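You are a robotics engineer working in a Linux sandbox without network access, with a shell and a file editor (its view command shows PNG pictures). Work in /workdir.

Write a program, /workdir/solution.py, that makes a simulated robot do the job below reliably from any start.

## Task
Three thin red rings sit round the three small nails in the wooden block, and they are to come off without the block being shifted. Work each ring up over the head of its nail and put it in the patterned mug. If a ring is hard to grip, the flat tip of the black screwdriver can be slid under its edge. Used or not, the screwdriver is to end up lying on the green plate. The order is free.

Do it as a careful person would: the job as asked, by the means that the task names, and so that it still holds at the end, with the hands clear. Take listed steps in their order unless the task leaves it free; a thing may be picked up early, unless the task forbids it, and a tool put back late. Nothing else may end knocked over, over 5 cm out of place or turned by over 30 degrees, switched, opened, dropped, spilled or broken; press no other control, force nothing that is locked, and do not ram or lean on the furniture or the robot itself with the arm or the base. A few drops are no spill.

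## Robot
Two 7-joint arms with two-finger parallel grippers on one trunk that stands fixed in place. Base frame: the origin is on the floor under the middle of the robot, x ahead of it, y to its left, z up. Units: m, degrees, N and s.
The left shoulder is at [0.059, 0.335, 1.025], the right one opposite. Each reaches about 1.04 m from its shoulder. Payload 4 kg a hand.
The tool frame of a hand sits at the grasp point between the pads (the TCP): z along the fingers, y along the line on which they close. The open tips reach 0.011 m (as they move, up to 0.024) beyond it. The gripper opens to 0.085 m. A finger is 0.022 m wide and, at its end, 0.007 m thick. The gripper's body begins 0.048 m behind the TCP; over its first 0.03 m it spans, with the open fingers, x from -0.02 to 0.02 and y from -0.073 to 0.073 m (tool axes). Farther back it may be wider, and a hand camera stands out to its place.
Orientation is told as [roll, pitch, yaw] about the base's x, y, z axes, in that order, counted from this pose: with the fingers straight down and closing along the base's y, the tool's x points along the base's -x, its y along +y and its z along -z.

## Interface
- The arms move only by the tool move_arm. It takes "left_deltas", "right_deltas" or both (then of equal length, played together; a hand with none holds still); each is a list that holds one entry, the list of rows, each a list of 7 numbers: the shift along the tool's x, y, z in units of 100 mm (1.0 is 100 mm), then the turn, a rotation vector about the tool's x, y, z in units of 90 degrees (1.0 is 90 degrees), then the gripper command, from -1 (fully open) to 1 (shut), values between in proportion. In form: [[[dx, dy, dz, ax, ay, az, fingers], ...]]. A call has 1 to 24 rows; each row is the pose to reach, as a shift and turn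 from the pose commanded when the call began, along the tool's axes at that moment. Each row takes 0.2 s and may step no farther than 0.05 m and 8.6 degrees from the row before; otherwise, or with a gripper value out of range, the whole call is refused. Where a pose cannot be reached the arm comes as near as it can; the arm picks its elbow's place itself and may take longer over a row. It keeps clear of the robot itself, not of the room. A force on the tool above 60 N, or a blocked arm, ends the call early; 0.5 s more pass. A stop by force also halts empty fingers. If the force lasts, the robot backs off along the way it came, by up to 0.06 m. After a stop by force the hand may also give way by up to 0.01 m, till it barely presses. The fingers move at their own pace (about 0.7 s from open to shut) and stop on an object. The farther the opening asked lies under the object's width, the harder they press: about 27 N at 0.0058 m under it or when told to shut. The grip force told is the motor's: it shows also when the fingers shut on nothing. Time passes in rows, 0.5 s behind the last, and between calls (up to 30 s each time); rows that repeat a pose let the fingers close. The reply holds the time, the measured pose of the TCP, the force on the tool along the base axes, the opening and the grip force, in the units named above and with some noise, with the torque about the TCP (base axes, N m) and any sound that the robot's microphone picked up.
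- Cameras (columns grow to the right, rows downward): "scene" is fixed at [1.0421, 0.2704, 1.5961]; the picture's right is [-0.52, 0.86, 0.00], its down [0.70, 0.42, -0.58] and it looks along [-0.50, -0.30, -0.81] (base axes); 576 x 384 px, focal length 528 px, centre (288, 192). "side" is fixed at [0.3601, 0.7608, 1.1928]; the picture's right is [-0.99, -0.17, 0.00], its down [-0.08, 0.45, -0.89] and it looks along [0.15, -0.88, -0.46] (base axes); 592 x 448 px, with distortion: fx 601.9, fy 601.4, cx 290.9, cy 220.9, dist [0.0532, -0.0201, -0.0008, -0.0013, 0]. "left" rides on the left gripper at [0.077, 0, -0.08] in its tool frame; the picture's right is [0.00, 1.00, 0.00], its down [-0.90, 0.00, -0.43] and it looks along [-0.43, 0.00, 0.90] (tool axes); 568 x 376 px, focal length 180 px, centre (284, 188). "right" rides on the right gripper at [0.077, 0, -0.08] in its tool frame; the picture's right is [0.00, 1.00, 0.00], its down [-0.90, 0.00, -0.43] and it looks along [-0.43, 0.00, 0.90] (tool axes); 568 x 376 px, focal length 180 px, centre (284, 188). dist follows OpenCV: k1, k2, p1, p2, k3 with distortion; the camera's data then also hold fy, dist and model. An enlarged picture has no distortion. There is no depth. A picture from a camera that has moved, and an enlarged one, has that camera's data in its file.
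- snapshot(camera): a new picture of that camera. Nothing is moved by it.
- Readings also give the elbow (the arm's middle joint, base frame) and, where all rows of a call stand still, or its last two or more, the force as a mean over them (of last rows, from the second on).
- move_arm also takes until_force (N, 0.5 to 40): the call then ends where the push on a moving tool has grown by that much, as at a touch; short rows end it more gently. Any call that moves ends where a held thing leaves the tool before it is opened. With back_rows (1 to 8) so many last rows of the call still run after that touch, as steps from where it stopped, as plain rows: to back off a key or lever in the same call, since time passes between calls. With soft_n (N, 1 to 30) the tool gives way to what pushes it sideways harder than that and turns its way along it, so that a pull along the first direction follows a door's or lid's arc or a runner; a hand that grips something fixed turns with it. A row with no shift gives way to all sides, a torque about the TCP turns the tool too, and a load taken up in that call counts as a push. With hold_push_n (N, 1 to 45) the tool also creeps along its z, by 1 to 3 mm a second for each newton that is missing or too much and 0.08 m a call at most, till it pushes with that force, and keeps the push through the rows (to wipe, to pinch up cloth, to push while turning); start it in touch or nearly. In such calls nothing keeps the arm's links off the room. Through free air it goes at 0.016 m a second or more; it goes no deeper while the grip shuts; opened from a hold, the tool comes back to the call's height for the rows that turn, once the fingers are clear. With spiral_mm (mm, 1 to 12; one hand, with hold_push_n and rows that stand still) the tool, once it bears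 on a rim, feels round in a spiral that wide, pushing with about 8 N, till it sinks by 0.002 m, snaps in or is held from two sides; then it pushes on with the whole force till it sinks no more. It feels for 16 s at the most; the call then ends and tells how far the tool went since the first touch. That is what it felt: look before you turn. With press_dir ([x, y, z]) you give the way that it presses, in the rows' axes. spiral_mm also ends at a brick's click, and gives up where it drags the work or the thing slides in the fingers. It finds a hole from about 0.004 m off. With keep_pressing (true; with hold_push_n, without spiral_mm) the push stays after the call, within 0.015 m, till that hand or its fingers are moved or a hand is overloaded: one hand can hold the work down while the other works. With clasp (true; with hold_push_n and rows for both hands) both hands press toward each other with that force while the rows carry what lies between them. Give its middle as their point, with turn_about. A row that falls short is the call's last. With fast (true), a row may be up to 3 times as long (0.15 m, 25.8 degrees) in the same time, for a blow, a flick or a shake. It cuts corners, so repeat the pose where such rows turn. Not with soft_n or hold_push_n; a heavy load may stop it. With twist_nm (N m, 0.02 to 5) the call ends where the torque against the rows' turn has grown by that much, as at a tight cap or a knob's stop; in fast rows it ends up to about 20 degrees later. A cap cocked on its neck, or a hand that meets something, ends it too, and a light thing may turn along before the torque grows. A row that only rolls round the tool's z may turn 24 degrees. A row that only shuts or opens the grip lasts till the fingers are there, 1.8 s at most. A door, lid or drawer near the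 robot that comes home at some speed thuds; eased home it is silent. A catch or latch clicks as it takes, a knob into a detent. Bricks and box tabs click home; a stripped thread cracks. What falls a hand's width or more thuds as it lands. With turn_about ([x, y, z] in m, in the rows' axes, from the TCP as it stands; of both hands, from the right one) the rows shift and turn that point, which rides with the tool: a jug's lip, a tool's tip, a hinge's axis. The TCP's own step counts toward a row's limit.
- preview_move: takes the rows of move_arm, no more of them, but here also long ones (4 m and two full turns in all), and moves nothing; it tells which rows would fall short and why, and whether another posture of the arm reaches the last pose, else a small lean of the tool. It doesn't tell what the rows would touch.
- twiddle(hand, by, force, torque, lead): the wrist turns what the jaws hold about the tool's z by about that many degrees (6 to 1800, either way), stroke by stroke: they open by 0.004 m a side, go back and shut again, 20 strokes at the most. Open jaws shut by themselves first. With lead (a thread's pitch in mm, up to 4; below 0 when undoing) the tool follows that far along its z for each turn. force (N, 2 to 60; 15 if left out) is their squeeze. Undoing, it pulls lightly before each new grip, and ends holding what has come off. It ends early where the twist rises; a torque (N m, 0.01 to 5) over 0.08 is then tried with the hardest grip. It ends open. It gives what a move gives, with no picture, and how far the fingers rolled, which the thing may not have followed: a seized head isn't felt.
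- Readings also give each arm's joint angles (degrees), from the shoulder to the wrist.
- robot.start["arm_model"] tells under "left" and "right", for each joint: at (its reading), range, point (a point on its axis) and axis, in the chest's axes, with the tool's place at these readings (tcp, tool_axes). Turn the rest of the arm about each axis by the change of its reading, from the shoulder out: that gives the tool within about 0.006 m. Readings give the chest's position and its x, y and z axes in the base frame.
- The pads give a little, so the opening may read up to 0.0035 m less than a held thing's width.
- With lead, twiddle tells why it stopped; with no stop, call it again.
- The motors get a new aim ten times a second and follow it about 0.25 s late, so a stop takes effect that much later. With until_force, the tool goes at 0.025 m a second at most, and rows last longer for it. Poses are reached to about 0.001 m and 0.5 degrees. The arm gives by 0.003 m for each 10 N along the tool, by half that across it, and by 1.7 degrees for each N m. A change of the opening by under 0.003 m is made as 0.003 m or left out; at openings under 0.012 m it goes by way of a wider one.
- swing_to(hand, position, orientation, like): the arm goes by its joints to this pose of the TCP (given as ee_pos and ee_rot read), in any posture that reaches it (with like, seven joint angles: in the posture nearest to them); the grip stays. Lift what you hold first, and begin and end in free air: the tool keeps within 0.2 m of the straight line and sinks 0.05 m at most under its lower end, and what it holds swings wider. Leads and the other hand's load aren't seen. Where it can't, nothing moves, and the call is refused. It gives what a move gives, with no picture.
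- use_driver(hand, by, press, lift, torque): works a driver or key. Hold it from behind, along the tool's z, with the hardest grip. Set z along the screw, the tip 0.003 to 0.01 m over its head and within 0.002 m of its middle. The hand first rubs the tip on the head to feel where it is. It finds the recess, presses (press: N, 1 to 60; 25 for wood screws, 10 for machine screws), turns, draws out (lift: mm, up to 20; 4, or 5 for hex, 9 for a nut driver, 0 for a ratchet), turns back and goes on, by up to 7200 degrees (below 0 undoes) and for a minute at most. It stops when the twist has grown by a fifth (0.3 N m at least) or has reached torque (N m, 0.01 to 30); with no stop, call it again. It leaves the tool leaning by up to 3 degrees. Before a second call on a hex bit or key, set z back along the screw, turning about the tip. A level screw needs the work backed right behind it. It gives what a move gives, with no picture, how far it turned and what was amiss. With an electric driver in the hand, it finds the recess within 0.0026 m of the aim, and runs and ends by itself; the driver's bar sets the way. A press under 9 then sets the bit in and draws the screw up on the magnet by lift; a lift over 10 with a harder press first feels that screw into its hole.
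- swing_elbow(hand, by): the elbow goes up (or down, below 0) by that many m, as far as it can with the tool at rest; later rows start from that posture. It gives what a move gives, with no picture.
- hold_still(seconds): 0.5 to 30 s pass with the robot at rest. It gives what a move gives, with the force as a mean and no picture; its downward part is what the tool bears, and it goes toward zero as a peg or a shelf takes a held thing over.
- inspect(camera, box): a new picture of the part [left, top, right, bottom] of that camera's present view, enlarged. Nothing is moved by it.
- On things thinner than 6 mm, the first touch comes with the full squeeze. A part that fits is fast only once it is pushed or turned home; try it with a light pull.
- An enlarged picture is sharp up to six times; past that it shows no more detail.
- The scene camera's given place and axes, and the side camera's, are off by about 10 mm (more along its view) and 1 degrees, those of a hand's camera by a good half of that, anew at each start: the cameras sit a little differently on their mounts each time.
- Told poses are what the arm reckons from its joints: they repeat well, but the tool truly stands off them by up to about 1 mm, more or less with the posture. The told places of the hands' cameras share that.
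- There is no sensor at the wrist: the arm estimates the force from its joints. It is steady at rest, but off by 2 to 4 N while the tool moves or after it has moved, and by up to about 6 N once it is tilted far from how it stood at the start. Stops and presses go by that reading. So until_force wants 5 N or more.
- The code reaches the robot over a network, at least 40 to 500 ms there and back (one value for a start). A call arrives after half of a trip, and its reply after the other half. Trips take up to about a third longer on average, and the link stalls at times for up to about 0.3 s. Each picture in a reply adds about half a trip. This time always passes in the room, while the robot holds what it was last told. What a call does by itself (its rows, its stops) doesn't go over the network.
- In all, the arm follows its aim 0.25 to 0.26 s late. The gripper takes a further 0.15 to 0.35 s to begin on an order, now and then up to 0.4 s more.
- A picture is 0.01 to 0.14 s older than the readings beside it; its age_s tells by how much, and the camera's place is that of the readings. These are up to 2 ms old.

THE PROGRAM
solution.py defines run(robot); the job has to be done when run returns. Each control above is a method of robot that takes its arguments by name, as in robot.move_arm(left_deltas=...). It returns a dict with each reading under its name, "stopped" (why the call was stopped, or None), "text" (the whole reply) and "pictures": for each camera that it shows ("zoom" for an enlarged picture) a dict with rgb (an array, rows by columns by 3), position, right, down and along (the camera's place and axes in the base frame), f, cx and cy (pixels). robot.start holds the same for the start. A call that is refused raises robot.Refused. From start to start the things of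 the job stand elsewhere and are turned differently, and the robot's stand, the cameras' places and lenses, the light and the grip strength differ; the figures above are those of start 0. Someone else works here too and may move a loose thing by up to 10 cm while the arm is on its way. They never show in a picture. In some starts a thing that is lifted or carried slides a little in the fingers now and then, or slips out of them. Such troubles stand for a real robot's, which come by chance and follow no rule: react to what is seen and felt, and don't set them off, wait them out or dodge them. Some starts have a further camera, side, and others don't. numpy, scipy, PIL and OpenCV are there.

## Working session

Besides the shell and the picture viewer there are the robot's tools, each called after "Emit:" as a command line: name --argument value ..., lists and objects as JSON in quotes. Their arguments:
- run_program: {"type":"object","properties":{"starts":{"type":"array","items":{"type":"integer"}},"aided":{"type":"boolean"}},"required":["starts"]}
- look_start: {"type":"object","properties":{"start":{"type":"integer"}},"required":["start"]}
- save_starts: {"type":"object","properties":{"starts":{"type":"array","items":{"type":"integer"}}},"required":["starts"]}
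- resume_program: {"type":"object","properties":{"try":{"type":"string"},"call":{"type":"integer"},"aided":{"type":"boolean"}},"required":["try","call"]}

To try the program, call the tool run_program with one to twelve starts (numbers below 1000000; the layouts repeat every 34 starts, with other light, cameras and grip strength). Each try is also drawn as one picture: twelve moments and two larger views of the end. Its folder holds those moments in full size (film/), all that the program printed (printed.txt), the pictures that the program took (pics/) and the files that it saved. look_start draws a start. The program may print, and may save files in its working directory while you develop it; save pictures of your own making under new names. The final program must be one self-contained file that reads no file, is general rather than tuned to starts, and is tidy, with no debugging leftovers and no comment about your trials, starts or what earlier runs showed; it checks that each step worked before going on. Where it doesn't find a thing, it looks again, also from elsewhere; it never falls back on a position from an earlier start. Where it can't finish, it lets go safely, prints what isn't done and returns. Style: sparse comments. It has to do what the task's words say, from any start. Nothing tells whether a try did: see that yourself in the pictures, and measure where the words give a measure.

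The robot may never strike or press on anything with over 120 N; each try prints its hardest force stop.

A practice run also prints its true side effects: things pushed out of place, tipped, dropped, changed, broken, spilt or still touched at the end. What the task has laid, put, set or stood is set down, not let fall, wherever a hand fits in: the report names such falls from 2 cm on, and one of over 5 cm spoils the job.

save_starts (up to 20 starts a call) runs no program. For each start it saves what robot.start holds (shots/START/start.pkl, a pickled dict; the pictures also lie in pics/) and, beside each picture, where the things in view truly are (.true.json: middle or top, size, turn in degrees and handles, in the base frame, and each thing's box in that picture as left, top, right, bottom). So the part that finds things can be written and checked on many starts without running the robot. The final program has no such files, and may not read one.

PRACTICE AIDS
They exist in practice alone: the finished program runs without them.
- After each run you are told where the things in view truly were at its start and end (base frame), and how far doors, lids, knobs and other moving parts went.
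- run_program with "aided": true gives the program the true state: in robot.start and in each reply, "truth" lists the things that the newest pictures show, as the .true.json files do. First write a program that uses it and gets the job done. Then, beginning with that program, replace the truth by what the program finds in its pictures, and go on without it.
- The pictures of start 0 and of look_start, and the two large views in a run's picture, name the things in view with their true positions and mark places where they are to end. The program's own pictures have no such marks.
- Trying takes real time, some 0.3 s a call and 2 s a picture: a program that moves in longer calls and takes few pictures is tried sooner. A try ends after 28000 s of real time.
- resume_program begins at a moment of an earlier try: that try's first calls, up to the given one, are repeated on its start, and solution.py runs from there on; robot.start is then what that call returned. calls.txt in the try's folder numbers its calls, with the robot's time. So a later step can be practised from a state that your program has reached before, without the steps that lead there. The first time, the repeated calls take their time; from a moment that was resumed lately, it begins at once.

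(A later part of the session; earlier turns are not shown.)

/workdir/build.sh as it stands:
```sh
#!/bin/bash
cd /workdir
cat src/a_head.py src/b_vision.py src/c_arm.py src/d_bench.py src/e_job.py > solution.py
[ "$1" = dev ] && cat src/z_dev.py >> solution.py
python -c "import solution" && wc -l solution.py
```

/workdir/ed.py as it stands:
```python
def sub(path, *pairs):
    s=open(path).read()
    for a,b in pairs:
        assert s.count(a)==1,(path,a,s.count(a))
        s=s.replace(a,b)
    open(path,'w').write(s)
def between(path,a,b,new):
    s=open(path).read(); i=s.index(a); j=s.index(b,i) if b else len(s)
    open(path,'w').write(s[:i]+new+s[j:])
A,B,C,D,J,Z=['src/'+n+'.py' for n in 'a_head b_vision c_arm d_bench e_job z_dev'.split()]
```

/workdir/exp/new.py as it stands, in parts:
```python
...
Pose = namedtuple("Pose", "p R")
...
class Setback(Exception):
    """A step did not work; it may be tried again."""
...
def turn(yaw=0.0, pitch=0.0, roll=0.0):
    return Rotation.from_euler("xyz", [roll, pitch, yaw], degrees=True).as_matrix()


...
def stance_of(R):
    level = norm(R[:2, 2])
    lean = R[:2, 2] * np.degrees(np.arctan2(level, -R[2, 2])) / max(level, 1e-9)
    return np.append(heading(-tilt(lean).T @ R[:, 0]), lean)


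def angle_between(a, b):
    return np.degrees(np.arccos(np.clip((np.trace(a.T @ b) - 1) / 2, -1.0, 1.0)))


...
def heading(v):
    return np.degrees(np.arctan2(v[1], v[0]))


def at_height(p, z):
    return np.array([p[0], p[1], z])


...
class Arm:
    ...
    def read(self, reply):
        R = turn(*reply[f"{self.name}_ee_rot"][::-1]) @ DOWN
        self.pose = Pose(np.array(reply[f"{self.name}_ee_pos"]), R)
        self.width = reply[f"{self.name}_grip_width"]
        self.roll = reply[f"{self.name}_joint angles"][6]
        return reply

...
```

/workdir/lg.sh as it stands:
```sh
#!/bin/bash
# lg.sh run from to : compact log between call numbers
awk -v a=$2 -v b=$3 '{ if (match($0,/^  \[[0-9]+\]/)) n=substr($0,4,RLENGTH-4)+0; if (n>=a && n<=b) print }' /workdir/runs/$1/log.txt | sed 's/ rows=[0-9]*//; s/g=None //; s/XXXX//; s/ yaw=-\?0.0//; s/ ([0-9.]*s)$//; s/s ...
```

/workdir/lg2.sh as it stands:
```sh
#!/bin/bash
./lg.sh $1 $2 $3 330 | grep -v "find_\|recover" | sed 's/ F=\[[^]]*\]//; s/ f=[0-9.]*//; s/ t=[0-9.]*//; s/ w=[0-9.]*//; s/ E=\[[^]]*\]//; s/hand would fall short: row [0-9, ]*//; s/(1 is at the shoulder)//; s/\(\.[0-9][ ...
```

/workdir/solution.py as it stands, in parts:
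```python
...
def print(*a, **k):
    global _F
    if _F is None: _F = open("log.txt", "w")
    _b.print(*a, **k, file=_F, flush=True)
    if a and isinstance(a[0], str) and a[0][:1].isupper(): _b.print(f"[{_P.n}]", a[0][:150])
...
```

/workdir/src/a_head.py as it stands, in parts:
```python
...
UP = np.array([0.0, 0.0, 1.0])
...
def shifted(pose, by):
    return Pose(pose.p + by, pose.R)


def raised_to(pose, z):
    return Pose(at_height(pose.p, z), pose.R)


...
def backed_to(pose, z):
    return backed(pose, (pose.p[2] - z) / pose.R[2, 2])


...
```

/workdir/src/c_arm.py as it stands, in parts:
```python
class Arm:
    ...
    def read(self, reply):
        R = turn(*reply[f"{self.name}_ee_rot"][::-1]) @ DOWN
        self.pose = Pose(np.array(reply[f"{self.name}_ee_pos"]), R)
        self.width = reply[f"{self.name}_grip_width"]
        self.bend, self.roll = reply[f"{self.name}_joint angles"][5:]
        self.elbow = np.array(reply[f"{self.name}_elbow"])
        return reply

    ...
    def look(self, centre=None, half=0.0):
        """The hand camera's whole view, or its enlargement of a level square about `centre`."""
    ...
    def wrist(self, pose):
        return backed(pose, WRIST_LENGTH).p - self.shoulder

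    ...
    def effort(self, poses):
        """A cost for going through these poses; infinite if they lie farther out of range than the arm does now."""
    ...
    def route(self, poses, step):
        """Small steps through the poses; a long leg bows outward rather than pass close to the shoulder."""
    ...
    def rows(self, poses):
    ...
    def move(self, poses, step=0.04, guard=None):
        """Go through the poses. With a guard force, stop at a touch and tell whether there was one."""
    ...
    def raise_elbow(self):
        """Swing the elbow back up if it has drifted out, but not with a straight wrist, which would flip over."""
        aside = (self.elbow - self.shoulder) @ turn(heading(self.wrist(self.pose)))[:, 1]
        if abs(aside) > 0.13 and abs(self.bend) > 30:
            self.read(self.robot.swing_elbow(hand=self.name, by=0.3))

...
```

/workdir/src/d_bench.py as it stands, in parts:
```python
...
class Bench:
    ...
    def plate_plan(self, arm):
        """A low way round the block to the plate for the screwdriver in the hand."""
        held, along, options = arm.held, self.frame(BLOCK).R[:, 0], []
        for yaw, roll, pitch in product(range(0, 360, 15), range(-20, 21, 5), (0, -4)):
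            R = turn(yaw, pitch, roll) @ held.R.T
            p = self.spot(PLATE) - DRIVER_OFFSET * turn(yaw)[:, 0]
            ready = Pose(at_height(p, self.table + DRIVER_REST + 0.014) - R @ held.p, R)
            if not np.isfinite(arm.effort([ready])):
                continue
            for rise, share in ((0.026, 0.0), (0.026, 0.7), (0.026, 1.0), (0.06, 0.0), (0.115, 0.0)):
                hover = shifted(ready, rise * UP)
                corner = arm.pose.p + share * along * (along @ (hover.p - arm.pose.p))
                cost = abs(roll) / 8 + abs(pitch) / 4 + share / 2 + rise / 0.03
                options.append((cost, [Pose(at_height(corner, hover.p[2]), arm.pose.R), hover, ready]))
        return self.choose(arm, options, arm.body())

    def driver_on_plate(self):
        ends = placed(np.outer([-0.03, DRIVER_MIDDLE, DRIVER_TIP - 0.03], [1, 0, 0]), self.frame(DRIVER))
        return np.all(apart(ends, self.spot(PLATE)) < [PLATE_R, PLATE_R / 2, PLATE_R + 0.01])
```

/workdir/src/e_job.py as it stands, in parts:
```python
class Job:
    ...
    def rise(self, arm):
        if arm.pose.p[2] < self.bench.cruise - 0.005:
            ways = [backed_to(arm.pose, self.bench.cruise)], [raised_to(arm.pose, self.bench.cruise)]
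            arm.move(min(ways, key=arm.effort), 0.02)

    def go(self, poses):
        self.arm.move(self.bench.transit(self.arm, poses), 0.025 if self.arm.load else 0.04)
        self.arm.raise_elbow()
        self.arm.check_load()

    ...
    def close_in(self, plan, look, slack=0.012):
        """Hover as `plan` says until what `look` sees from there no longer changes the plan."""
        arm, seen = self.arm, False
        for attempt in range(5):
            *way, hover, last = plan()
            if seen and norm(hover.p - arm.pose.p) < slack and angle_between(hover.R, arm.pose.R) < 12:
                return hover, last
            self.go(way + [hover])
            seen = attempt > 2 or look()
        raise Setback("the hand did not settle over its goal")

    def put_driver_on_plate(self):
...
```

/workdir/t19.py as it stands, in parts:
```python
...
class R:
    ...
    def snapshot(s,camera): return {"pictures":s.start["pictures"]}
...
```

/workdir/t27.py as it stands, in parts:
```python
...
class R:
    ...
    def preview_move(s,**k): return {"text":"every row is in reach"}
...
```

```bash
cd /workdir && ./lg2.sh 037_start1058 25 122 200 | head -120
```

```text
  [27] r p=[0.216,-0.305,0.927] r=[-0.2,0.4,-179.7] j7=-1.9 J=[-7.6,-12.0,-12.3,141.0,-3.6,50.4]
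  driver_plan: [ 0.248  -0.315  0.685] stance [-102.    9.   39.]
  [29] r p=[0.222,-0.431,0.825] r=[0.1,39.9,-102.6] j7=135.0 J=[-97.8,43.9,-41.2,130.0,0.4,44.8]
  [30] swing_elbow 0.300 p=[0.222,-0.430,0.825] r=[-0.1,39.8,-102.8] j7=164.1 J=[-74.7,35.7,-8.8,130.9,-23.1,49.4] None time: 34.4
  driver_plan: [ 0.248 -0.317  0.685] stance [-103.    9.   39.]
  [34] r p=[0.222,-0.431,0.825] r=[-0.2,39.8,-102.8] j7=163.2 J=[-75.4,35.9,-9.7,130.6,-22.4,49.4]
MOVED flat screwdriver [0.241,-0.368,0.673] -102.0 -> [0.236,-0.303,0.673] -103.0
  [35] r g=8 p=[0.239,-0.360,0.737] r=[0.0,40.3,-103.2] j7=150.0 J=[-80.4,57.9,-27.7,140.0,-14.3,16.3]
  [36] r g=8 p=[0.247,-0.322,0.691] r=[-0.1,39.7,-102.8] j7=148.7 J=[-75.2,70.5,-28.8,142.4,-14.2,0.0]
  [37] r g=6 p=[0.248,-0.321,0.689] r=[0.1,40.1,-102.7] j7=148.8 J=[-75.4,71.3,-28.8,142.1,-13.7,-0.2] STOP  4 : touch
  [38] r g=6 p=[0.248,-0.320,0.688] r=[-0.3,40.4,-103.3] j7=148.5 J=[-75.5,71.7,-28.8,142.0,-13.6,-0.3] STOP  4 : touch
  [39] r p=[0.247,-0.322,0.689] r=[0.1,39.9,-103.1] j7=148.4 J=[-75.7,71.2,-28.9,142.4,-13.5,-0.6]
MOVED flat screwdriver [0.236,-0.3,0.673] -104.0 -> [0.253,-0.301,0.673] -99.0
  [40] r p=[0.248,-0.322,0.690] r=[0.0,39.9,-103.1] j7=148.3 J=[-75.6,70.9,-28.9,142.4,-13.5,-0.3]
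Setback: the handle is not between the fingers.
  [41] r p=[0.248,-0.321,0.689] r=[0.0,39.9,-103.1] j7=148.3 J=[-75.5,71.2,-28.9,142.4,-13.6,-0.6]
  [42] r p=[0.221,-0.432,0.826] r=[0.1,39.8,-103.1] j7=148.3 J=[-89.5,39.2,-28.4,130.3,-10.5,45.9]
locate ['screwdriver']
  vantage: [ 0.273 -0.347  0.928] stance [-60.   0.   0.]
  [44] r p=[0.274,-0.347,0.928] r=[0.1,-0.2,-60.3] j7=131.1 J=[-65.5,-3.3,-56.4,133.0,-3.6,48.7]
pick_driver []
  [51] r p=[0.274,-0.347,0.928] r=[0.2,-0.1,-59.9] j7=131.8 J=[-65.5,-3.3,-56.3,133.0,-3.7,48.7]
  driver_plan: [ 0.258 -0.254  0.687] stance [-98.  14.  48.]
  [53] r p=[0.211,-0.413,0.824] r=[8.7,49.9,-94.7] j7=154.1 J=[-98.6,49.0,-33.0,129.3,-7.2,48.9]
  [54] swing_elbow 0.300 p=[0.211,-0.413,0.825] r=[8.7,49.7,-94.6] j7=173.3 J=[-84.0,43.6,-12.6,129.8,-21.8,52.8] None time: 69.6
  driver_plan: [ 0.256  -0.230  0.692] stance [-101.   12.  -17.]
  [58] r p=[0.227,-0.188,0.825] r=[16.1,-14.2,-103.6] j7=21.6 J=[101.7,27.5,47.2,141.6,0.2,26.8]
  driver_plan: [ 0.256 -0.236  0.692] stance [ 76.  10. -23.]
  [64] r p=[0.230,-0.181,0.825] r=[-5.2,23.6,102.3] j7=-114.5 J=[107.7,36.4,58.8,136.2,-15.5,35.7]
  [65] r p=[0.230,-0.180,0.825] r=[-15.7,19.3,73.6] j7=-143.0 J=[107.0,36.4,57.6,135.4,-14.3,36.5]
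  [66] swing_elbow 0.300 p=[0.231,-0.180,0.825] r=[-15.6,19.3,73.8] j7=-174.2 J=[87.3,27.9,28.3,134.8,11.8,35.8] None time: 88.7
  driver_plan: [ 0.259 -0.232  0.692] stance [-103.   11.  -18.]
  [71] r p=[0.230,-0.189,0.825] r=[20.0,-8.5,-125.5] j7=-45.2 J=[56.9,23.6,-10.3,138.7,38.0,37.2]
  [72] r p=[0.232,-0.188,0.825] r=[15.4,-14.7,-104.8] j7=-26.3 J=[52.0,23.9,-15.6,138.7,40.4,38.1]
  driver_plan: [ 0.258 -0.253  0.687] stance [-98.  14.  48.]
  [74] r p=[0.213,-0.413,0.825] r=[9.7,49.5,-93.8] j7=108.4 J=[-117.5,70.8,-68.1,128.9,28.2,54.8]
  [75] swing_elbow 0.300 p=[0.212,-0.413,0.824] r=[9.5,49.8,-93.8] j7=170.6 J=[-87.1,44.5,-16.7,129.7,-19.4,51.8] None time: 105.4
Setback: the hand did not settle over its goal.
  [76] r p=[0.212,-0.413,0.824] r=[9.5,49.8,-93.8] j7=170.5 J=[-87.2,44.6,-16.8,129.7,-19.4,51.8]
locate ['screwdriver']
  vantage: [ 0.285 -0.277  0.928] stance [-60.   0.   0.]
  [78] r p=[0.286,-0.276,0.927] r=[-0.1,0.0,-59.8] j7=103.5 J=[-55.3,3.4,-69.2,130.3,4.2,48.6]
pick_driver []
  [84] r p=[0.286,-0.277,0.927] r=[-0.1,0.1,-59.8] j7=103.7 J=[-55.4,3.3,-69.2,130.4,4.1,48.6]
  driver_plan: [ 0.257 -0.234  0.692] stance [-102.   12.  -18.]
  [86] r p=[0.229,-0.192,0.825] r=[15.6,-14.8,-104.8] j7=-31.7 J=[46.3,24.9,-23.7,139.3,44.3,40.3]
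  driver_plan: [ 0.256 -0.258  0.687] stance [-98.  14.  48.]
  [91] r p=[0.211,-0.417,0.824] r=[9.6,49.8,-93.5] j7=106.0 J=[-118.3,73.3,-70.2,127.9,30.3,57.4]
  [92] swing_elbow 0.300 p=[0.211,-0.417,0.824] r=[9.2,49.8,-93.6] j7=172.3 J=[-85.1,44.2,-14.0,128.9,-20.4,53.2] None time: 127.1
  driver_plan: [ 0.256  -0.231  0.692] stance [-101.   12.  -17.]
  [96] r p=[0.226,-0.189,0.825] r=[15.9,-14.3,-103.5] j7=12.4 J=[95.9,25.5,39.1,141.5,8.3,27.0]
  driver_plan: [ 0.256 -0.259  0.687] stance [-98.  14.  48.]
  [102] r p=[0.210,-0.42,0.825] r=[9.3,49.5,-94.1] j7=137.1 J=[-108.4,55.5,-47.8,128.2,6.7,49.7]
  [103] swing_elbow 0.300 p=[0.21,-0.419,0.825] r=[8.8,49.7,-94.7] j7=166.8 J=[-90.0,45.0,-20.0,128.9,-16.5,51.9] None time: 144.1
  driver_plan: [ 0.256 -0.259  0.687] stance [-98.  14.  48.]
  [105] r p=[0.210,-0.419,0.826] r=[9.4,49.5,-93.6] j7=167.0 J=[-90.0,44.9,-20.3,128.7,-16.3,52.1]
  [106] r g=8 p=[0.235,-0.335,0.752] r=[9.4,49.5,-93.5] j7=152.5 J=[-89.6,65.1,-32.2,139.5,-6.3,20.5]
  [107] r g=8 p=[0.255,-0.265,0.692] r=[9.0,49.6,-94.3] j7=150.6 J=[-79.8,83.8,-31.7,143.1,-5.4,-4.2]
  [108] r g=6 p=[0.256,-0.258,0.686] r=[9.0,49.6,-94.3] j7=150.4 J=[-78.8,85.8,-31.7,143.3,-5.1,-6.6]
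  [109] r p=[0.256,-0.258,0.686] r=[9.0,49.6,-94.2] j7=150.4 J=[-78.8,85.8,-31.7,143.3,-5.1,-6.5]
  [110] driver_slide 0.010
  [111] r p=[0.248,-0.288,0.711] r=[9.0,49.6,-94.3] j7=149.7 J=[-83.2,77.6,-31.8,142.7,-4.4,3.2]
lay_driver []
Setback: the right arm has no clear way.
lay_driver []
Setback: the right arm has no clear way.
lay_driver []
Setback: the right arm has no clear way.
lay_driver []
Setback: the right arm has no clear way.
lay_driver []
Setback: the right arm has no clear way.
lay_driver []
Setback: the right arm has no clear way.
lay_driver []
Setback: the right arm has no clear way.
lay_driver []
Setback: the right arm has no clear way.
set_down []
  [112] r g=5 p=[0.247,-0.287,0.686] r=[9.0,49.6,-94.3] j7=150.4 J=[-82.8,81.7,-29.5,140.5,-2.3,1.8] STOP  8 : touch
  [113] r g=5 p=[0.247,-0.288,0.686] r=[8.9,49.6,-94.3] j7=150.3 J=[-82.8,81.6,-29.5,140.5,-2.2,1.9] STOP  2 : touch
  [114] r p=[0.247,-0.288,0.686] r=[9.0,49.6,-94.3] j7=150.3 J=[-82.9,81.7,-29.5,140.4,-2.1,1.9]
  [115] r p=[0.245,-0.297,0.693] r=[9.0,49.6,-94.3] j7=150.1 J=[-84.0,79.4,-29.7,140.2,-2.0,4.7]
search_rings []
  [116] r p=[0.245,-0.297,0.694] r=[9.0,49.6,-94.3] j7=150.0 J=[-84.0,79.4,-29.7,140.2,-2.0,4.7]
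Setback: the right arm fell short.
  [117] r p=[0.245,-0.297,0.694] r=[9.0,49.6,-94.3] j7=150.0 J=[-84.0,79.4,-29.7,140.2,-2.0,4.7]
  [118] r p=[0.245,-0.297,0.694] r=[9.0,49.6,-94.3] j7=150.0 J=[-84.0,79.4,-29.7,140.2,-2.0,4.7]
search_rings []
  [119] r p=[0.245,-0.297,0.694] r=[9.0,49.6,-94.3] j7=150.0 J=[-84.0,79.4,-29.7,140.2,-2.0,4.7]
Setback: the right arm fell short.
  [120] r p=[0.245,-0.297,0.694] r=[9.0,49.6,-94.3] j7=150.0 J=[-84.0,79.4,-29.7,140.2,-2.0,4.7]
  [121] r p=[0.245,-0.297,0.694] r=[9.0,49.6,-94.3] j7=150.0 J=[-84.0,79.4,-29.7,140.2,-2.0,4.7]
search_rings []
  [122] r p=[0.245,-0.297,0.694] r=[9.0,49.6,-94.3] j7=150.0 J=[-84.0,79.4,-29.7,140.2,-2.0,4.7]
Setback: the right arm fell short.
```

View /workdir/runs/037_start1058/film.png

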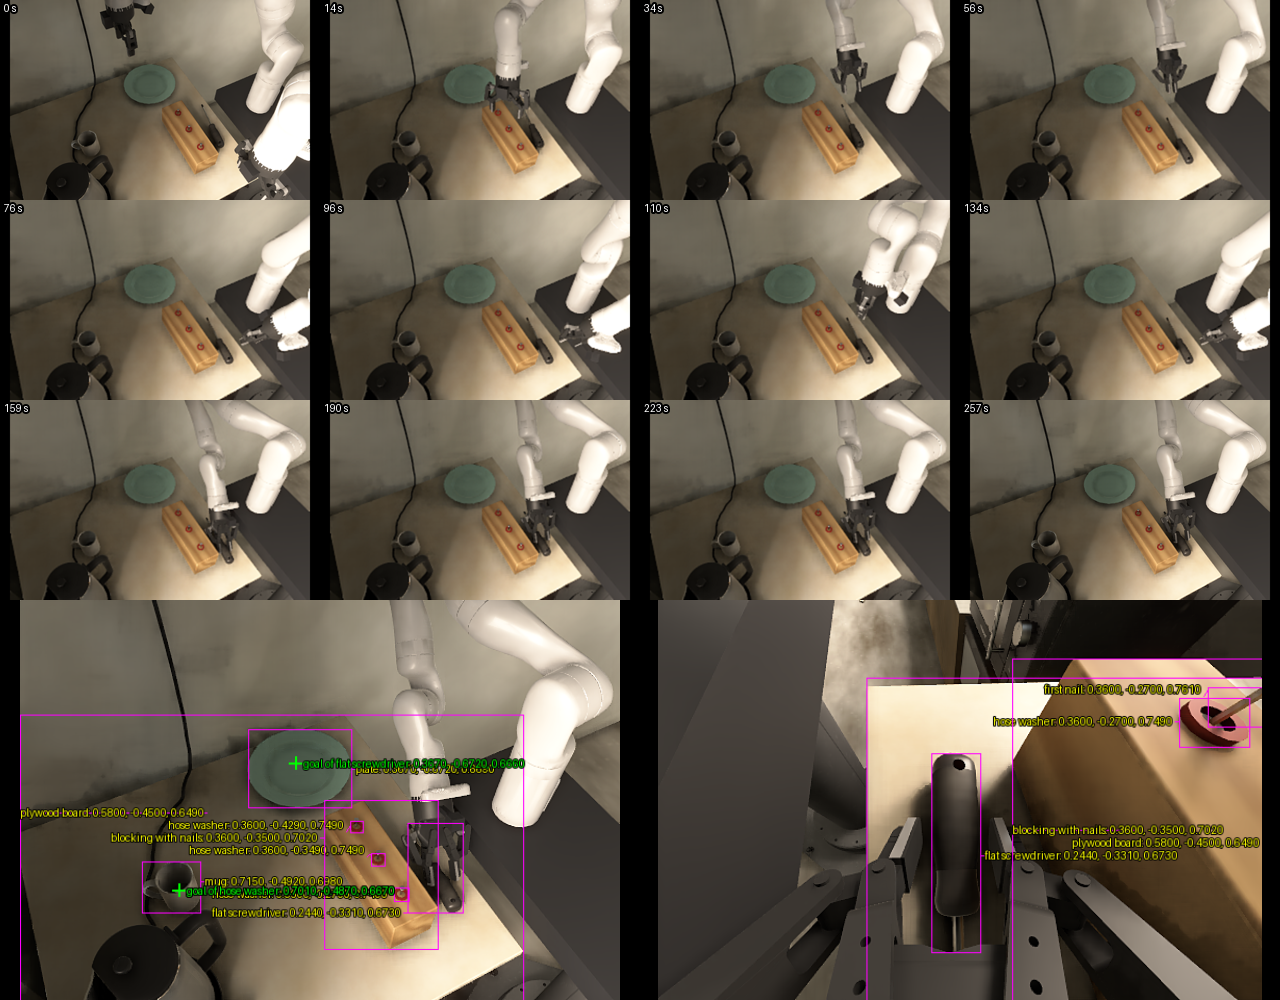

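```bash
cd /workdir && cp solution.py exp/dev_tmp.py && cat src/a_head.py src/b_vision.py src/c_arm.py > solution.py && cat >> solution.py <<'E'

def run(robot):
    for c in ("left","right"):
        if c not in robot.start["pictures"]: robot.start["pictures"][c]=robot.snapshot(camera=c)["pictures"][c]
    if "arm_model" not in robot.start:
        print("no model", list(robot.start))
    a=Arm(robot,"right"); a.opening=a.width
    print(robot.start["text"][:400])
    print(robot.start["arm_model"]["right"]["range"])
    for name,p in (("back",backed_to(a.pose,0.825)),("up",raised_to(a.pose,0.825)),("up2",shifted(a.pose,0.03*UP)),("upout",shifted(a.pose,[0.05,0,0.13]))):
        st=a.route([p],0.02)
        print(name, a.effort([p]), robot.preview_move(**a.rows(st))["text"][:400])
    r=robot.move_arm(**a.rows(a.route([backed_to(a.pose,0.825)],0.02)))
    print(r["text"][:900])
E
sed -n 112,122p runs/037_start1058/calls.txt
```

```text
112 170.6 s move_arm
113 171.7 s move_arm
114 173.3 s move_arm
115 174.2 s move_arm
116 175.1 s move_arm
117 176.4 s move_arm
118 177.3 s move_arm
119 178.2 s move_arm
120 179.5 s move_arm
121 180.3 s move_arm
122 181.2 s move_arm
```

Emit:
resume_program --try "037_start1058" --call 114

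```text
start 1058: the program ran to its end; ended at 176 s after 7 calls; force stops 0; side effects: none; picture: runs/038_start1058/film.png
truly, at the start (base frame, m): hose washer middle [0.36, -0.27, 0.749], turned 180.0 degrees; mug middle [0.715, -0.492, 0.698], turned -20.0 degrees; hose washer middle [0.36, -0.35, 0.749], turned 180.0 degrees; hose washer middle [0.36, -0.43, 0.749], turned -135.0 degrees; flat screwdriver middle [0.241, -0.368, 0.673], turned -102.0 degrees; plate middle [0.367, -0.672, 0.669], turned -84.0 degrees; kettle plug middle [0.56, -0.801, 1.16], turned 180.0 degrees; first nail middle [0.36, -0.27, 0.761], slid to 0.0 (shut 0.0, open 0.022); kettle cord middle [0.638, -0.689, 0.787]; third nail middle [0.36, -0.43, 0.761], slid to 0.0 (shut 0.0, open 0.022); second nail middle [0.36, -0.35, 0.761], slid to 0.0 (shut 0.0, open 0.022); blocking with nails middle [0.36, -0.35, 0.702], turned 180.0 degrees; plywood board middle [0.58, -0.45, 0.649], turned 180.0 degrees; microwave time dial middle [0.473, 0.126, 0.597], turned to -0.0 degrees (shut 0.0, open 330.0); kettle lid middle [0.784, -0.296, 0.873], turned to -0.0 degrees (shut 0.0, open 82.0)
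truly, at the end (base frame, m): hose washer middle [0.36, -0.27, 0.749], turned 180.0 degrees; mug middle [0.715, -0.492, 0.698], turned -20.0 degrees; hose washer middle [0.36, -0.349, 0.749], turned -180.0 degrees; hose washer middle [0.36, -0.429, 0.749], turned -135.0 degrees; flat screwdriver middle [0.244, -0.331, 0.673], turned -98.0 degrees; plate middle [0.367, -0.672, 0.669], turned -84.0 degrees; blocking with nails middle [0.36, -0.35, 0.702], turned 180.0 degrees; first nail middle [0.36, -0.27, 0.761], slid to 0.0 (shut 0.0, open 0.022); second nail middle [0.36, -0.35, 0.761], slid to 0.0 (shut 0.0, open 0.022); third nail middle [0.36, -0.43, 0.761], slid to -0.0 (shut 0.0, open 0.022); soda cup middle [0.58, 0.525, 0.815], turned 180.0 degrees; takeout box middle [0.62, 0.31, 0.76], turned -90.0 degrees; plywood board middle [0.58, -0.45, 0.649], turned 180.0 degrees
truly, parts that move: first nail slides from 0 (shut) to 22 (open) mm: 0 at the start, 0 to 0 on the way, 0 at the end; third nail slides from 0 (shut) to 22 (open) mm: 0 at the start, 0 to 0 on the way, -0 at the end; second nail slides from 0 (shut) to 22 (open) mm: 0 at the start, 0 to 0 on the way, 0 at the end; microwave time dial turns from 0 (shut) to 330 (open) degrees: -0 at the start, -0 to -0 on the way, -0 at the end; kettle lid turns from 0 (shut) to 82 (open) degrees: -0 at the start, -0 to -0 on the way, -0 at the end; kettle switch turns from 0 (shut) to 14 (open) degrees: 0 at the start, 0 to 0 on the way, 0 at the end
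time: 173.3
left_ee_pos: [0.3939, 0.3326, 1.0414]
left_ee_rot: [0.0, -0.1, 60.0]
left_wrist_force: [0.2, -0.9, -0.6]
left_mean force: [0.47, -0.96, -0.75]
left_torque: [0.01, -0.08, 0.04]
left_grip_width: 0.0853
left_finger_force: 0.0
left_joint angles: [11.9, 4.3, 13.6, 103.1, -1.0, 72.7, 121.9]
left_elbow: [0.093, 0.3289, 1.4442]
right_ee_pos: [0.2479, -0.2884, 0.6866]
right_ee_rot: [9.0, 49.6, 
[[-175.0, 175.0], [-126.0, 126.0], [-175.0, 175.0], [2.0, 145.0], [-175.0, 175.0], [-117.0, 117.0], [-175.0, 175.0]]
back inf right hand would fall short: row 1, 2, 3, 4, 5, 6, 7, 8, 9, 10, 11 (row 1: the arm would meet the robot's body; short by 0.007 m and 0.0 degrees; another posture of the arm reaches the last pose)
up inf right hand would fall short: row 5, 6, 7 (row 5: joint 4 at its end (1 is at the shoulder); short by 0.02 m and 0.0 degrees; no clear posture reaches the last pose from here; it does with the tool turned by [1.0, 10.0, 11.0] degrees about the base axes)
up2 1.3807730686040487 every row is in reach
upout 0.9710028540157961 every row is in reach
time: 175.5
left_ee_pos: [0.3939, 0.3327, 1.0414]
left_ee_rot: [0.0, -0.1, 60.0]
left_wrist_force: [0.5, -1.3, -0.9]
left_torque: [0.12, -0.1, 0.03]
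left_grip_width: 0.0853
left_finger_force: 0.1
left_joint angles: [11.9, 4.3, 13.6, 103.1, -1.0, 72.7, 121.9]
left_elbow: [0.093, 0.3289, 1.4442]
right_ee_pos: [0.2459, -0.2968, 0.6949]
right_ee_rot: [9.0, 49.6, -94.3]
right_wrist_force: [0.5, 2.9, -1.1]
right_torque: [-0.32, -0.02, -0.32]
right_grip_width: 0.0429
right_finger_force: 0.1
right_joint angles: [-84.0, 79.3, -29.8, 140.3, -2.0, 4.7, 150.0]
right_elbow: [0.0969, -0.741, 1.1058]
right hand out of reach, approached as far as the arm can: row 1 (row 1: the arm would meet the robot's body; short by 0.007 m and 0.0 degrees)
right joints allow a turn about the tool's z of: [0.0, 0.0]
chest position: [-0.0001, -0.0001, 1.0249]
chest axes: [[1.0, 0.0, 0.0], [0.0, 1.0, 0.0], [0.0, 0.0, 1.
```

```bash
cd /workdir && python - <<'E'
from ed import *
sub(C,('''        self.bend, self.roll = reply[f"{self.name}_joint angles"][5:]
''','''        self.roll = reply[f"{self.name}_joint angles"][6]
'''),
('''        """Swing the elbow back up if it has drifted out, but not with a straight wrist, which would flip over."""
        aside = (self.elbow - self.shoulder) @ turn(heading(self.wrist(self.pose)))[:, 1]
        if abs(aside) > 0.13 and abs(self.bend) > 30:
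''','''        """Swing the elbow back up if it has drifted out. A leaning hand's wrist could flip over in that."""
        aside = (self.elbow - self.shoulder) @ turn(heading(self.wrist(self.pose)))[:, 1]
        if abs(aside) > 0.13 and norm(stance_of(self.pose.R)[1:]) < 12:
'''))
sub(J,('''        if arm.pose.p[2] < self.bench.cruise - 0.005:
            ways = [backed_to(arm.pose, self.bench.cruise)], [raised_to(arm.pose, self.bench.cruise)]
            arm.move(min(ways, key=arm.effort), 0.02)
''','''        z, lifted = self.bench.cruise, shifted(arm.pose, 0.03 * UP)
        if arm.pose.p[2] < z - 0.005:
            ways = sorted([[backed_to(arm.pose, z)], [raised_to(arm.pose, z)]], key=arm.effort)
            arm.move(next(filter(arm.can_follow, ways), [lifted, backed_to(lifted, z)]), 0.02)
'''),
('''        for attempt in range(5):
            *way, hover, last = plan()
            if seen and norm(hover.p - arm.pose.p) < slack and angle_between(hover.R, arm.pose.R) < 12:
                return hover, last
            self.go(way + [hover])
            seen = attempt > 2 or look()
        raise Setback("the hand did not settle over its goal")
''','''        for attempt in range(4):
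            *way, hover, last = plan()
            if seen and norm(hover.p - arm.pose.p) < slack and angle_between(hover.R, arm.pose.R) < 12:
                break
            self.go(way + [hover])
            seen = attempt == 3 or look()
        return hover, last
'''))
sub(D,('''            for rise, share in ((0.026, 0.0), (0.026, 0.7), (0.026, 1.0), (0.06, 0.0), (0.115, 0.0)):
                hover = shifted(ready, rise * UP)
                corner = arm.pose.p + share * along * (along @ (hover.p - arm.pose.p))
                cost = abs(roll) / 8 + abs(pitch) / 4 + share / 2 + rise / 0.03
                options.append((cost, [Pose(at_height(corner, hover.p[2]), arm.pose.R), hover, ready]))
''','''            cost = abs(roll) / 8 + abs(pitch) / 4
            for rise, share in ((0.026, 0.0), (0.026, 0.7), (0.026, 1.0), (0.06, 0.0), (0.115, 0.0)):
                hover = shifted(ready, rise * UP)
                corner = shifted(raised_to(arm.pose, hover.p[2]), share * along * (along @ (hover.p - arm.pose.p)))
                options.append((cost + share / 2 + rise / 0.03, [corner, hover, ready]))
            options.append((cost + 5, [arm.pose, backed_to(arm.pose, hover.p[2]), hover, ready]))
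'''),
('''        """A low way round the block to the plate for the screwdriver in the hand."""''','''        """A way to the plate for the screwdriver in the hand: low and round the block where it can be."""'''))
E
./build.sh dev; awk 'length>118{print FILENAME": "FNR}' src/[a-e]*.py
```

```text
1351 solution.py
```

Emit:
run_program --starts '[1058,1262,1296,1330]' --aided true

```text
start 1058: the program ran to its end; ended at 217 s after 169 calls; force stops 0; side effects: none; picture: runs/039_start1058/film.png
truly, at the start (base frame, m): hose washer middle [0.36, -0.27, 0.749], turned 180.0 degrees; mug middle [0.715, -0.492, 0.698], turned -20.0 degrees; hose washer middle [0.36, -0.35, 0.749], turned 180.0 degrees; hose washer middle [0.36, -0.43, 0.749], turned -135.0 degrees; flat screwdriver middle [0.241, -0.368, 0.673], turned -102.0 degrees; plate middle [0.367, -0.672, 0.669], turned -84.0 degrees; kettle plug middle [0.56, -0.801, 1.16], turned 180.0 degrees; first nail middle [0.36, -0.27, 0.761], slid to 0.0 (shut 0.0, open 0.022); kettle cord middle [0.638, -0.689, 0.787]; third nail middle [0.36, -0.43, 0.761], slid to 0.0 (shut 0.0, open 0.022); second nail middle [0.36, -0.35, 0.761], slid to 0.0 (shut 0.0, open 0.022); blocking with nails middle [0.36, -0.35, 0.702], turned 180.0 degrees; plywood board middle [0.58, -0.45, 0.649], turned 180.0 degrees; microwave time dial middle [0.473, 0.126, 0.597], turned to -0.0 degrees (shut 0.0, open 330.0); kettle lid middle [0.784, -0.296, 0.873], turned to -0.0 degrees (shut 0.0, open 82.0)
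truly, at the end (base frame, m): hose washer middle [0.7, -0.487, 0.673], turned 148.0 degrees; mug middle [0.715, -0.492, 0.698], turned -20.0 degrees; hose washer middle [0.698, -0.487, 0.669], turned 178.0 degrees; hose washer middle [0.7, -0.487, 0.666], turned 146.0 degrees; flat screwdriver middle [0.353, -0.662, 0.687], turned 151.0 degrees; plate middle [0.367, -0.673, 0.669], turned -85.0 degrees; second nail middle [0.36, -0.35, 0.761], slid to -0.0 (shut 0.0, open 0.022); first nail middle [0.36, -0.27, 0.761], slid to -0.0 (shut 0.0, open 0.022); third nail middle [0.36, -0.43, 0.761], slid to 0.0 (shut 0.0, open 0.022); blocking with nails middle [0.36, -0.35, 0.702], turned 180.0 degrees; soda cup middle [0.58, 0.525, 0.815], turned 180.0 degrees; takeout box middle [0.62, 0.31, 0.76], turned -90.0 degrees; kettle lid middle [0.784, -0.296, 0.873], turned to -0.0 degrees (shut 0.0, open 82.0)
truly, parts that move: first nail slides from 0 (shut) to 22 (open) mm: 0 at the start, 0 to 0 on the way, -0 at the end; third nail slides from 0 (shut) to 22 (open) mm: 0 at the start, 0 to 0 on the way, 0 at the end; second nail slides from 0 (shut) to 22 (open) mm: 0 at the start, 0 to 0 on the way, -0 at the end; microwave time dial turns from 0 (shut) to 330 (open) degrees: -0 at the start, -0 to -0 on the way, -0 at the end; kettle lid turns from 0 (shut) to 82 (open) degrees: -0 at the start, -0 to -0 on the way, -0 at the end; kettle switch turns from 0 (shut) to 14 (open) degrees: 0 at the start, 0 to 0 on the way, 0 at the end

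start 1262: the program ran to its end; ended at 197 s after 164 calls; force stops 0; side effects: none; picture: runs/039_start1262/film.png
truly, at the start (base frame, m): hose washer middle [0.36, -0.27, 0.749], turned 180.0 degrees; mug middle [0.715, -0.492, 0.698], turned -20.0 degrees; hose washer middle [0.36, -0.35, 0.749], turned 180.0 degrees; hose washer middle [0.36, -0.43, 0.749], turned -135.0 degrees; flat screwdriver middle [0.241, -0.368, 0.673], turned -102.0 degrees; plate middle [0.367, -0.672, 0.669], turned -84.0 degrees; third nail middle [0.36, -0.43, 0.761], slid to 0.0 (shut 0.0, open 0.022); second nail middle [0.36, -0.35, 0.761], slid to 0.0 (shut 0.0, open 0.022); blocking with nails middle [0.36, -0.35, 0.702], turned 180.0 degrees; first nail middle [0.36, -0.27, 0.761], slid to 0.0 (shut 0.0, open 0.022); kettle cord middle [0.638, -0.689, 0.787]; kettle plug middle [0.56, -0.801, 1.16], turned 180.0 degrees; plywood board middle [0.58, -0.45, 0.649], turned 180.0 degrees
truly, at the end (base frame, m): hose washer middle [0.698, -0.486, 0.673], turned 150.0 degrees; mug middle [0.714, -0.492, 0.698], turned -19.0 degrees; hose washer middle [0.699, -0.485, 0.669], turned 172.0 degrees; hose washer middle [0.698, -0.488, 0.666], turned 151.0 degrees; flat screwdriver middle [0.353, -0.665, 0.687], turned 150.0 degrees; plate middle [0.366, -0.672, 0.669], turned -84.0 degrees; second nail middle [0.36, -0.35, 0.761], slid to 0.0 (shut 0.0, open 0.022); first nail middle [0.36, -0.27, 0.761], slid to 0.0 (shut 0.0, open 0.022); third nail middle [0.36, -0.43, 0.761], slid to 0.0 (shut 0.0, open 0.022); blocking with nails middle [0.36, -0.35, 0.702], turned 180.0 degrees; soda cup middle [0.58, 0.525, 0.815], turned 180.0 degrees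; takeout box middle [0.62, 0.31, 0.76], turned -90.0 degrees; kettle lid middle [0.784, -0.296, 0.873], turned to -0.0 degrees (shut 0.0, open 82.0)
truly, parts that move: third nail slides from 0 (shut) to 22 (open) mm: 0 at the start, 0 to 0 on the way, 0 at the end; second nail slides from 0 (shut) to 22 (open) mm: 0 at the start, 0 to 0 on the way, 0 at the end; first nail slides from 0 (shut) to 22 (open) mm: 0 at the start, 0 to 0 on the way, 0 at the end; kettle lid turns from 0 (shut) to 82 (open) degrees: -0 at the start, -0 to -0 on the way, -0 at the end; kettle switch turns from 0 (shut) to 14 (open) degrees: 0 at the start, 0 to 0 on the way, 0 at the end

start 1296: the program ran to its end; ended at 227 s after 195 calls; force stops 0; side effects: none; picture: runs/039_start1296/film.png
truly, at the start (base frame, m): hose washer middle [0.36, -0.27, 0.749], turned 180.0 degrees; mug middle [0.715, -0.492, 0.698], turned -20.0 degrees; hose washer middle [0.36, -0.35, 0.749], turned 180.0 degrees; hose washer middle [0.36, -0.43, 0.749], turned -135.0 degrees; flat screwdriver middle [0.241, -0.368, 0.673], turned -102.0 degrees; plate middle [0.367, -0.672, 0.669], turned -84.0 degrees; third nail middle [0.36, -0.43, 0.761], slid to 0.0 (shut 0.0, open 0.022); kettle cord middle [0.638, -0.689, 0.787]; kettle plug middle [0.56, -0.801, 1.16], turned 180.0 degrees; first nail middle [0.36, -0.27, 0.761], slid to 0.0 (shut 0.0, open 0.022); second nail middle [0.36, -0.35, 0.761], slid to 0.0 (shut 0.0, open 0.022); blocking with nails middle [0.36, -0.35, 0.702], turned 180.0 degrees; plywood board middle [0.58, -0.45, 0.649], turned 180.0 degrees; microwave time dial middle [0.473, 0.126, 0.597], turned to -0.0 degrees (shut 0.0, open 330.0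)
truly, at the end (base frame, m): hose washer middle [0.698, -0.486, 0.672], turned 151.0 degrees; mug middle [0.714, -0.492, 0.698], turned -20.0 degrees; hose washer middle [0.715, -0.491, 0.668], turned 165.0 degrees; hose washer middle [0.7, -0.486, 0.666], turned 146.0 degrees; flat screwdriver middle [0.354, -0.665, 0.687], turned 149.0 degrees; plate middle [0.366, -0.672, 0.669], turned -84.0 degrees; second nail middle [0.36, -0.35, 0.761], slid to -0.0 (shut 0.0, open 0.022); first nail middle [0.36, -0.27, 0.761], slid to 0.0 (shut 0.0, open 0.022); third nail middle [0.36, -0.43, 0.761], slid to -0.0 (shut 0.0, open 0.022); blocking with nails middle [0.36, -0.35, 0.702], turned 180.0 degrees; soda cup middle [0.58, 0.525, 0.815], turned 180.0 degrees; takeout box middle [0.62, 0.31, 0.76], turned -90.0 degrees; kettle lid middle [0.784, -0.296, 0.873], turned to -0.0 degrees (shut 0.0, open 82.0)
truly, parts that move: third nail slides from 0 (shut) to 22 (open) mm: 0 at the start, 0 to 0 on the way, -0 at the end; first nail slides from 0 (shut) to 22 (open) mm: 0 at the start, 0 to 0 on the way, 0 at the end; second nail slides from 0 (shut) to 22 (open) mm: 0 at the start, 0 to 0 on the way, -0 at the end; microwave time dial turns from 0 (shut) to 330 (open) degrees: -0 at the start, -0 to -0 on the way, -0 at the end; kettle switch turns from 0 (shut) to 14 (open) degrees: 0 at the start, 0 to 0 on the way, 0 at the end; kettle lid turns from 0 (shut) to 82 (open) degrees: -0 at the start, -0 to -0 on the way, -0 at the end

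start 1330: the program ran to its end; ended at 260 s after 204 calls; force stops 1, the hardest at 60 N; side effects: none; picture: runs/039_start1330/film.png
truly, at the start (base frame, m): hose washer middle [0.36, -0.27, 0.749], turned 180.0 degrees; mug middle [0.715, -0.492, 0.698], turned -20.0 degrees; hose washer middle [0.36, -0.35, 0.749], turned -180.0 degrees; hose washer middle [0.36, -0.43, 0.749], turned -135.0 degrees; flat screwdriver middle [0.241, -0.368, 0.673], turned -102.0 degrees; plate middle [0.367, -0.672, 0.669], turned -84.0 degrees; kettle plug middle [0.56, -0.801, 1.16], turned 180.0 degrees; kettle cord middle [0.639, -0.689, 0.787]; third nail middle [0.36, -0.43, 0.761], slid to 0.0 (shut 0.0, open 0.022); second nail middle [0.36, -0.35, 0.761], slid to 0.0 (shut 0.0, open 0.022); first nail middle [0.36, -0.27, 0.761], slid to 0.0 (shut 0.0, open 0.022); plywood board middle [0.58, -0.45, 0.649], turned 180.0 degrees; blocking with nails middle [0.36, -0.35, 0.702], turned -180.0 degrees; kettle lid middle [0.784, -0.296, 0.873], turned to -0.0 degrees (shut 0.0, open 82.0)
truly, at the end (base frame, m): hose washer middle [0.7, -0.486, 0.672], turned 164.0 degrees; mug middle [0.715, -0.492, 0.698], turned -20.0 degrees; hose washer middle [0.699, -0.484, 0.668], turned 176.0 degrees; hose washer middle [0.713, -0.496, 0.666], turned 149.0 degrees; flat screwdriver middle [0.352, -0.664, 0.687], turned 152.0 degrees; plate middle [0.367, -0.673, 0.669], turned -84.0 degrees; second nail middle [0.36, -0.35, 0.761], slid to 0.0 (shut 0.0, open 0.022); first nail middle [0.36, -0.27, 0.761], slid to -0.0 (shut 0.0, open 0.022); third nail middle [0.36, -0.43, 0.761], slid to 0.0 (shut 0.0, open 0.022); blocking with nails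 middle [0.36, -0.35, 0.702], turned -180.0 degrees; soda cup middle [0.58, 0.525, 0.815], turned 180.0 degrees; takeout box middle [0.62, 0.31, 0.76], turned -90.0 degrees; kettle lid middle [0.784, -0.296, 0.873], turned to -0.0 degrees (shut 0.0, open 82.0)
truly, parts that move: third nail slides from 0 (shut) to 22 (open) mm: 0 at the start, 0 to 0 on the way, 0 at the end; second nail slides from 0 (shut) to 22 (open) mm: 0 at the start, 0 to 0 on the way, 0 at the end; first nail slides from 0 (shut) to 22 (open) mm: 0 at the start, 0 to 0 on the way, -0 at the end; kettle lid turns from 0 (shut) to 82 (open) degrees: -0 at the start, -0 to -0 on the way, -0 at the end; kettle switch turns from 0 (shut) to 14 (open) degrees: 0 at the start, 0 to 0 on the way, 0 at the end
[154] Setback: the right arm stopped: stopped in row 12 (right hand): the force on the tool passed its limit at 60 N (the readings are from after the stop);
```

```bash
cd /workdir && ./lg.sh 039_start1330 146 158 330; for r in 011_start17 011_start33 018_start60; do echo $r; grep -B2 "passed its limit" runs/$r/log.txt | head -3 | cut -c1-220; done
```

```text
  [146] t=184.2 r p=[0.7007, -0.4865, 0.826] r=[-0.3, 0.0, 59.8] F=[0.0, -1.2, 0.4] w=0.0201 f=0.0 j7=59.0 E=[0.396, -0.4951, 1.217] J=[-25.2, 63.3, -33.9, 49.3, -148.7, -74.2]
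pick_ring []
  [147] t=186.0 r p=[0.7008, -0.4863, 0.8259] r=[-0.2, 0.0, 59.8] F=[0.0, -1.2, 0.4] w=0.036 f=0.1 j7=59.0 E=[0.396, -0.4951, 1.217] J=[-25.2, 63.3, -33.9, 49.2, -148.7, -74.2]
  ring_plan: [ 0.3595 -0.27    0.7788] stance [90.  0.  0.]
  [149] t=189.3 r p=[0.3591, -0.2704, 0.8257] r=[-0.1, 0.0, 89.7] F=[0.5, -0.9, 1.4] w=0.036 f=0.1 j7=39.6 E=[0.247, -0.4109, 1.3928] J=[-21.5, 29.5, -43.3, 129.3, -142.8, -34.0]
  [150] find_ring s=0.015 -> [ 0.3602 -0.2698  0.7494] gr=-0.3 sup=0.88 ERR [0.2 0.2]
  ring_plan: [ 0.3602 -0.2698  0.7788] stance [90.  0.  0.]
  [152] t=191.1 r p=[0.3603, -0.2694, 0.8138] r=[0.4, 0.1, 90.1] F=[-0.5, -1.1, 2.2] w=0.036 f=0.1 j7=37.9 E=[0.2609, -0.408, 1.3861] J=[-19.4, 31.4, -41.3, 129.2, -140.7, -33.0]
  [153] t=193.5 r g=8 p=[0.3604, -0.27, 0.7784] r=[0.1, 0.1, 89.6] F=[-0.5, -0.9, 2.4] w=0.036 f=0.0 j7=30.3 E=[0.293, -0.3921, 1.37] J=[-13.3, 35.4, -33.2, 131.4, -132.5, -25.6]
  [154] t=196.6 r g=5 p=[0.3604, -0.2699, 0.7699] r=[0.0, 0.1, 89.7] F=[0.0, 0.2, 1.8] w=0.036 f=0.0 j7=28.4 E=[0.3009, -0.3859, 1.3652] J=[-11.6, 36.4, -31.0, 131.8, -130.4, -23.8] STOP  12 : the force on the tool passed its limit at 60 N (the readings are from after the stop)
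Setback: the right arm stopped:  12 : the force on the tool passed its limit at 60 N (the readings are from after the stop); the commanded pose is now the measured one.
recover []
  [155] t=198.0 r p=[0.3604, -0.2699, 0.77] r=[0.0, 0.1, 89.7] F=[-0.2, 0.3, 1.6] w=0.036 f=0.0 j7=28.4 E=[0.3009, -0.3859, 1.3652] J=[-11.6, 36.4, -31.0, 131.8, -130.5, -23.8]
  [157] t=199.6 r p=[0.3596, -0.2696, 0.8257] r=[-0.1, 0.1, 89.7] F=[0.1, -0.5, 0.5] w=0.036 f=0.1 j7=38.7 E=[0.2479, -0.412, 1.392] J=[-21.6, 29.8, -44.1, 129.0, -142.1, -34.6]
search_rings []
  vantage: [ 0.3669 -0.3058  0.9286] stance [80.  0.  0.]
011_start17
  [170] t=234.2 r rows=9 g=None p=[0.37, 0.3238, 0.8243] r=[-0.2, 30.1, -135.0] F=[0.2, 1.0, 2.3] w=0.0 f=26.8 j7=-73.8
park ['right']
  [171] t=236.7 r rows=23 g=None p=[0.355, 0.2829, 0.9684] r=[0.7, 20.7, -137.4] F=[-1.5, 1.1, 0.7] w=0.0099 f=0.6 j7=-60.6 STOP stopped in row 9 (right hand): the force on the tool passed its limit at 60 N (the readings
011_start33
  [210] preview 'right hand would fall short: row 6, 7, 8, 9, 10, 11, 12, 13, 14 (row 6: the arm would meet the other arm; short by 0.025 m and 10.0 degrees; another posture of the arm reaches the last pose)'
  driver_plan: [0.3874 0.3857 0.6905] stance [-41. -13.  23.] (0.5s)
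  [212] t=290.9 r rows=22 g=None p=[0.4138, 0.3201, 0.8938] r=[2.1, 29.1, -41.0] F=[-1.1, -0.2, 0.9] w=0.0464 f=0.0 j7=84.1 STOP stopped in row 21 (right hand): the force on the tool passed its limit at 60 N (the reading
018_start60
  [72] t=92.3 l rows=7 g=8 p=[0.4448, 0.1352, 0.779] r=[0.4, -0.3, 150.0] F=[-1.0, 1.2, 0.5] w=0.0364 f=0.1 j7=12.6
  [73] t=94.3 l rows=13 g=5 p=[0.4448, 0.1348, 0.77] r=[0.1, 0.1, 150.0] F=[-0.6, 0.9, 2.0] w=0.0364 f=0.1 j7=12.5 STOP stopped in row 7 (left hand): touch
  [74] t=96.1 l rows=8 g=5 p=[0.4454, 0.1347, 0.7698] r=[0.1, 0.1, 150.0] F=[0.3, 1.0, 1.3] w=0.0364 f=0.0 j7=12.4 STOP stopped in row 5 (left hand): the force on the tool passed its limit at 60 N (the readings are from 
```

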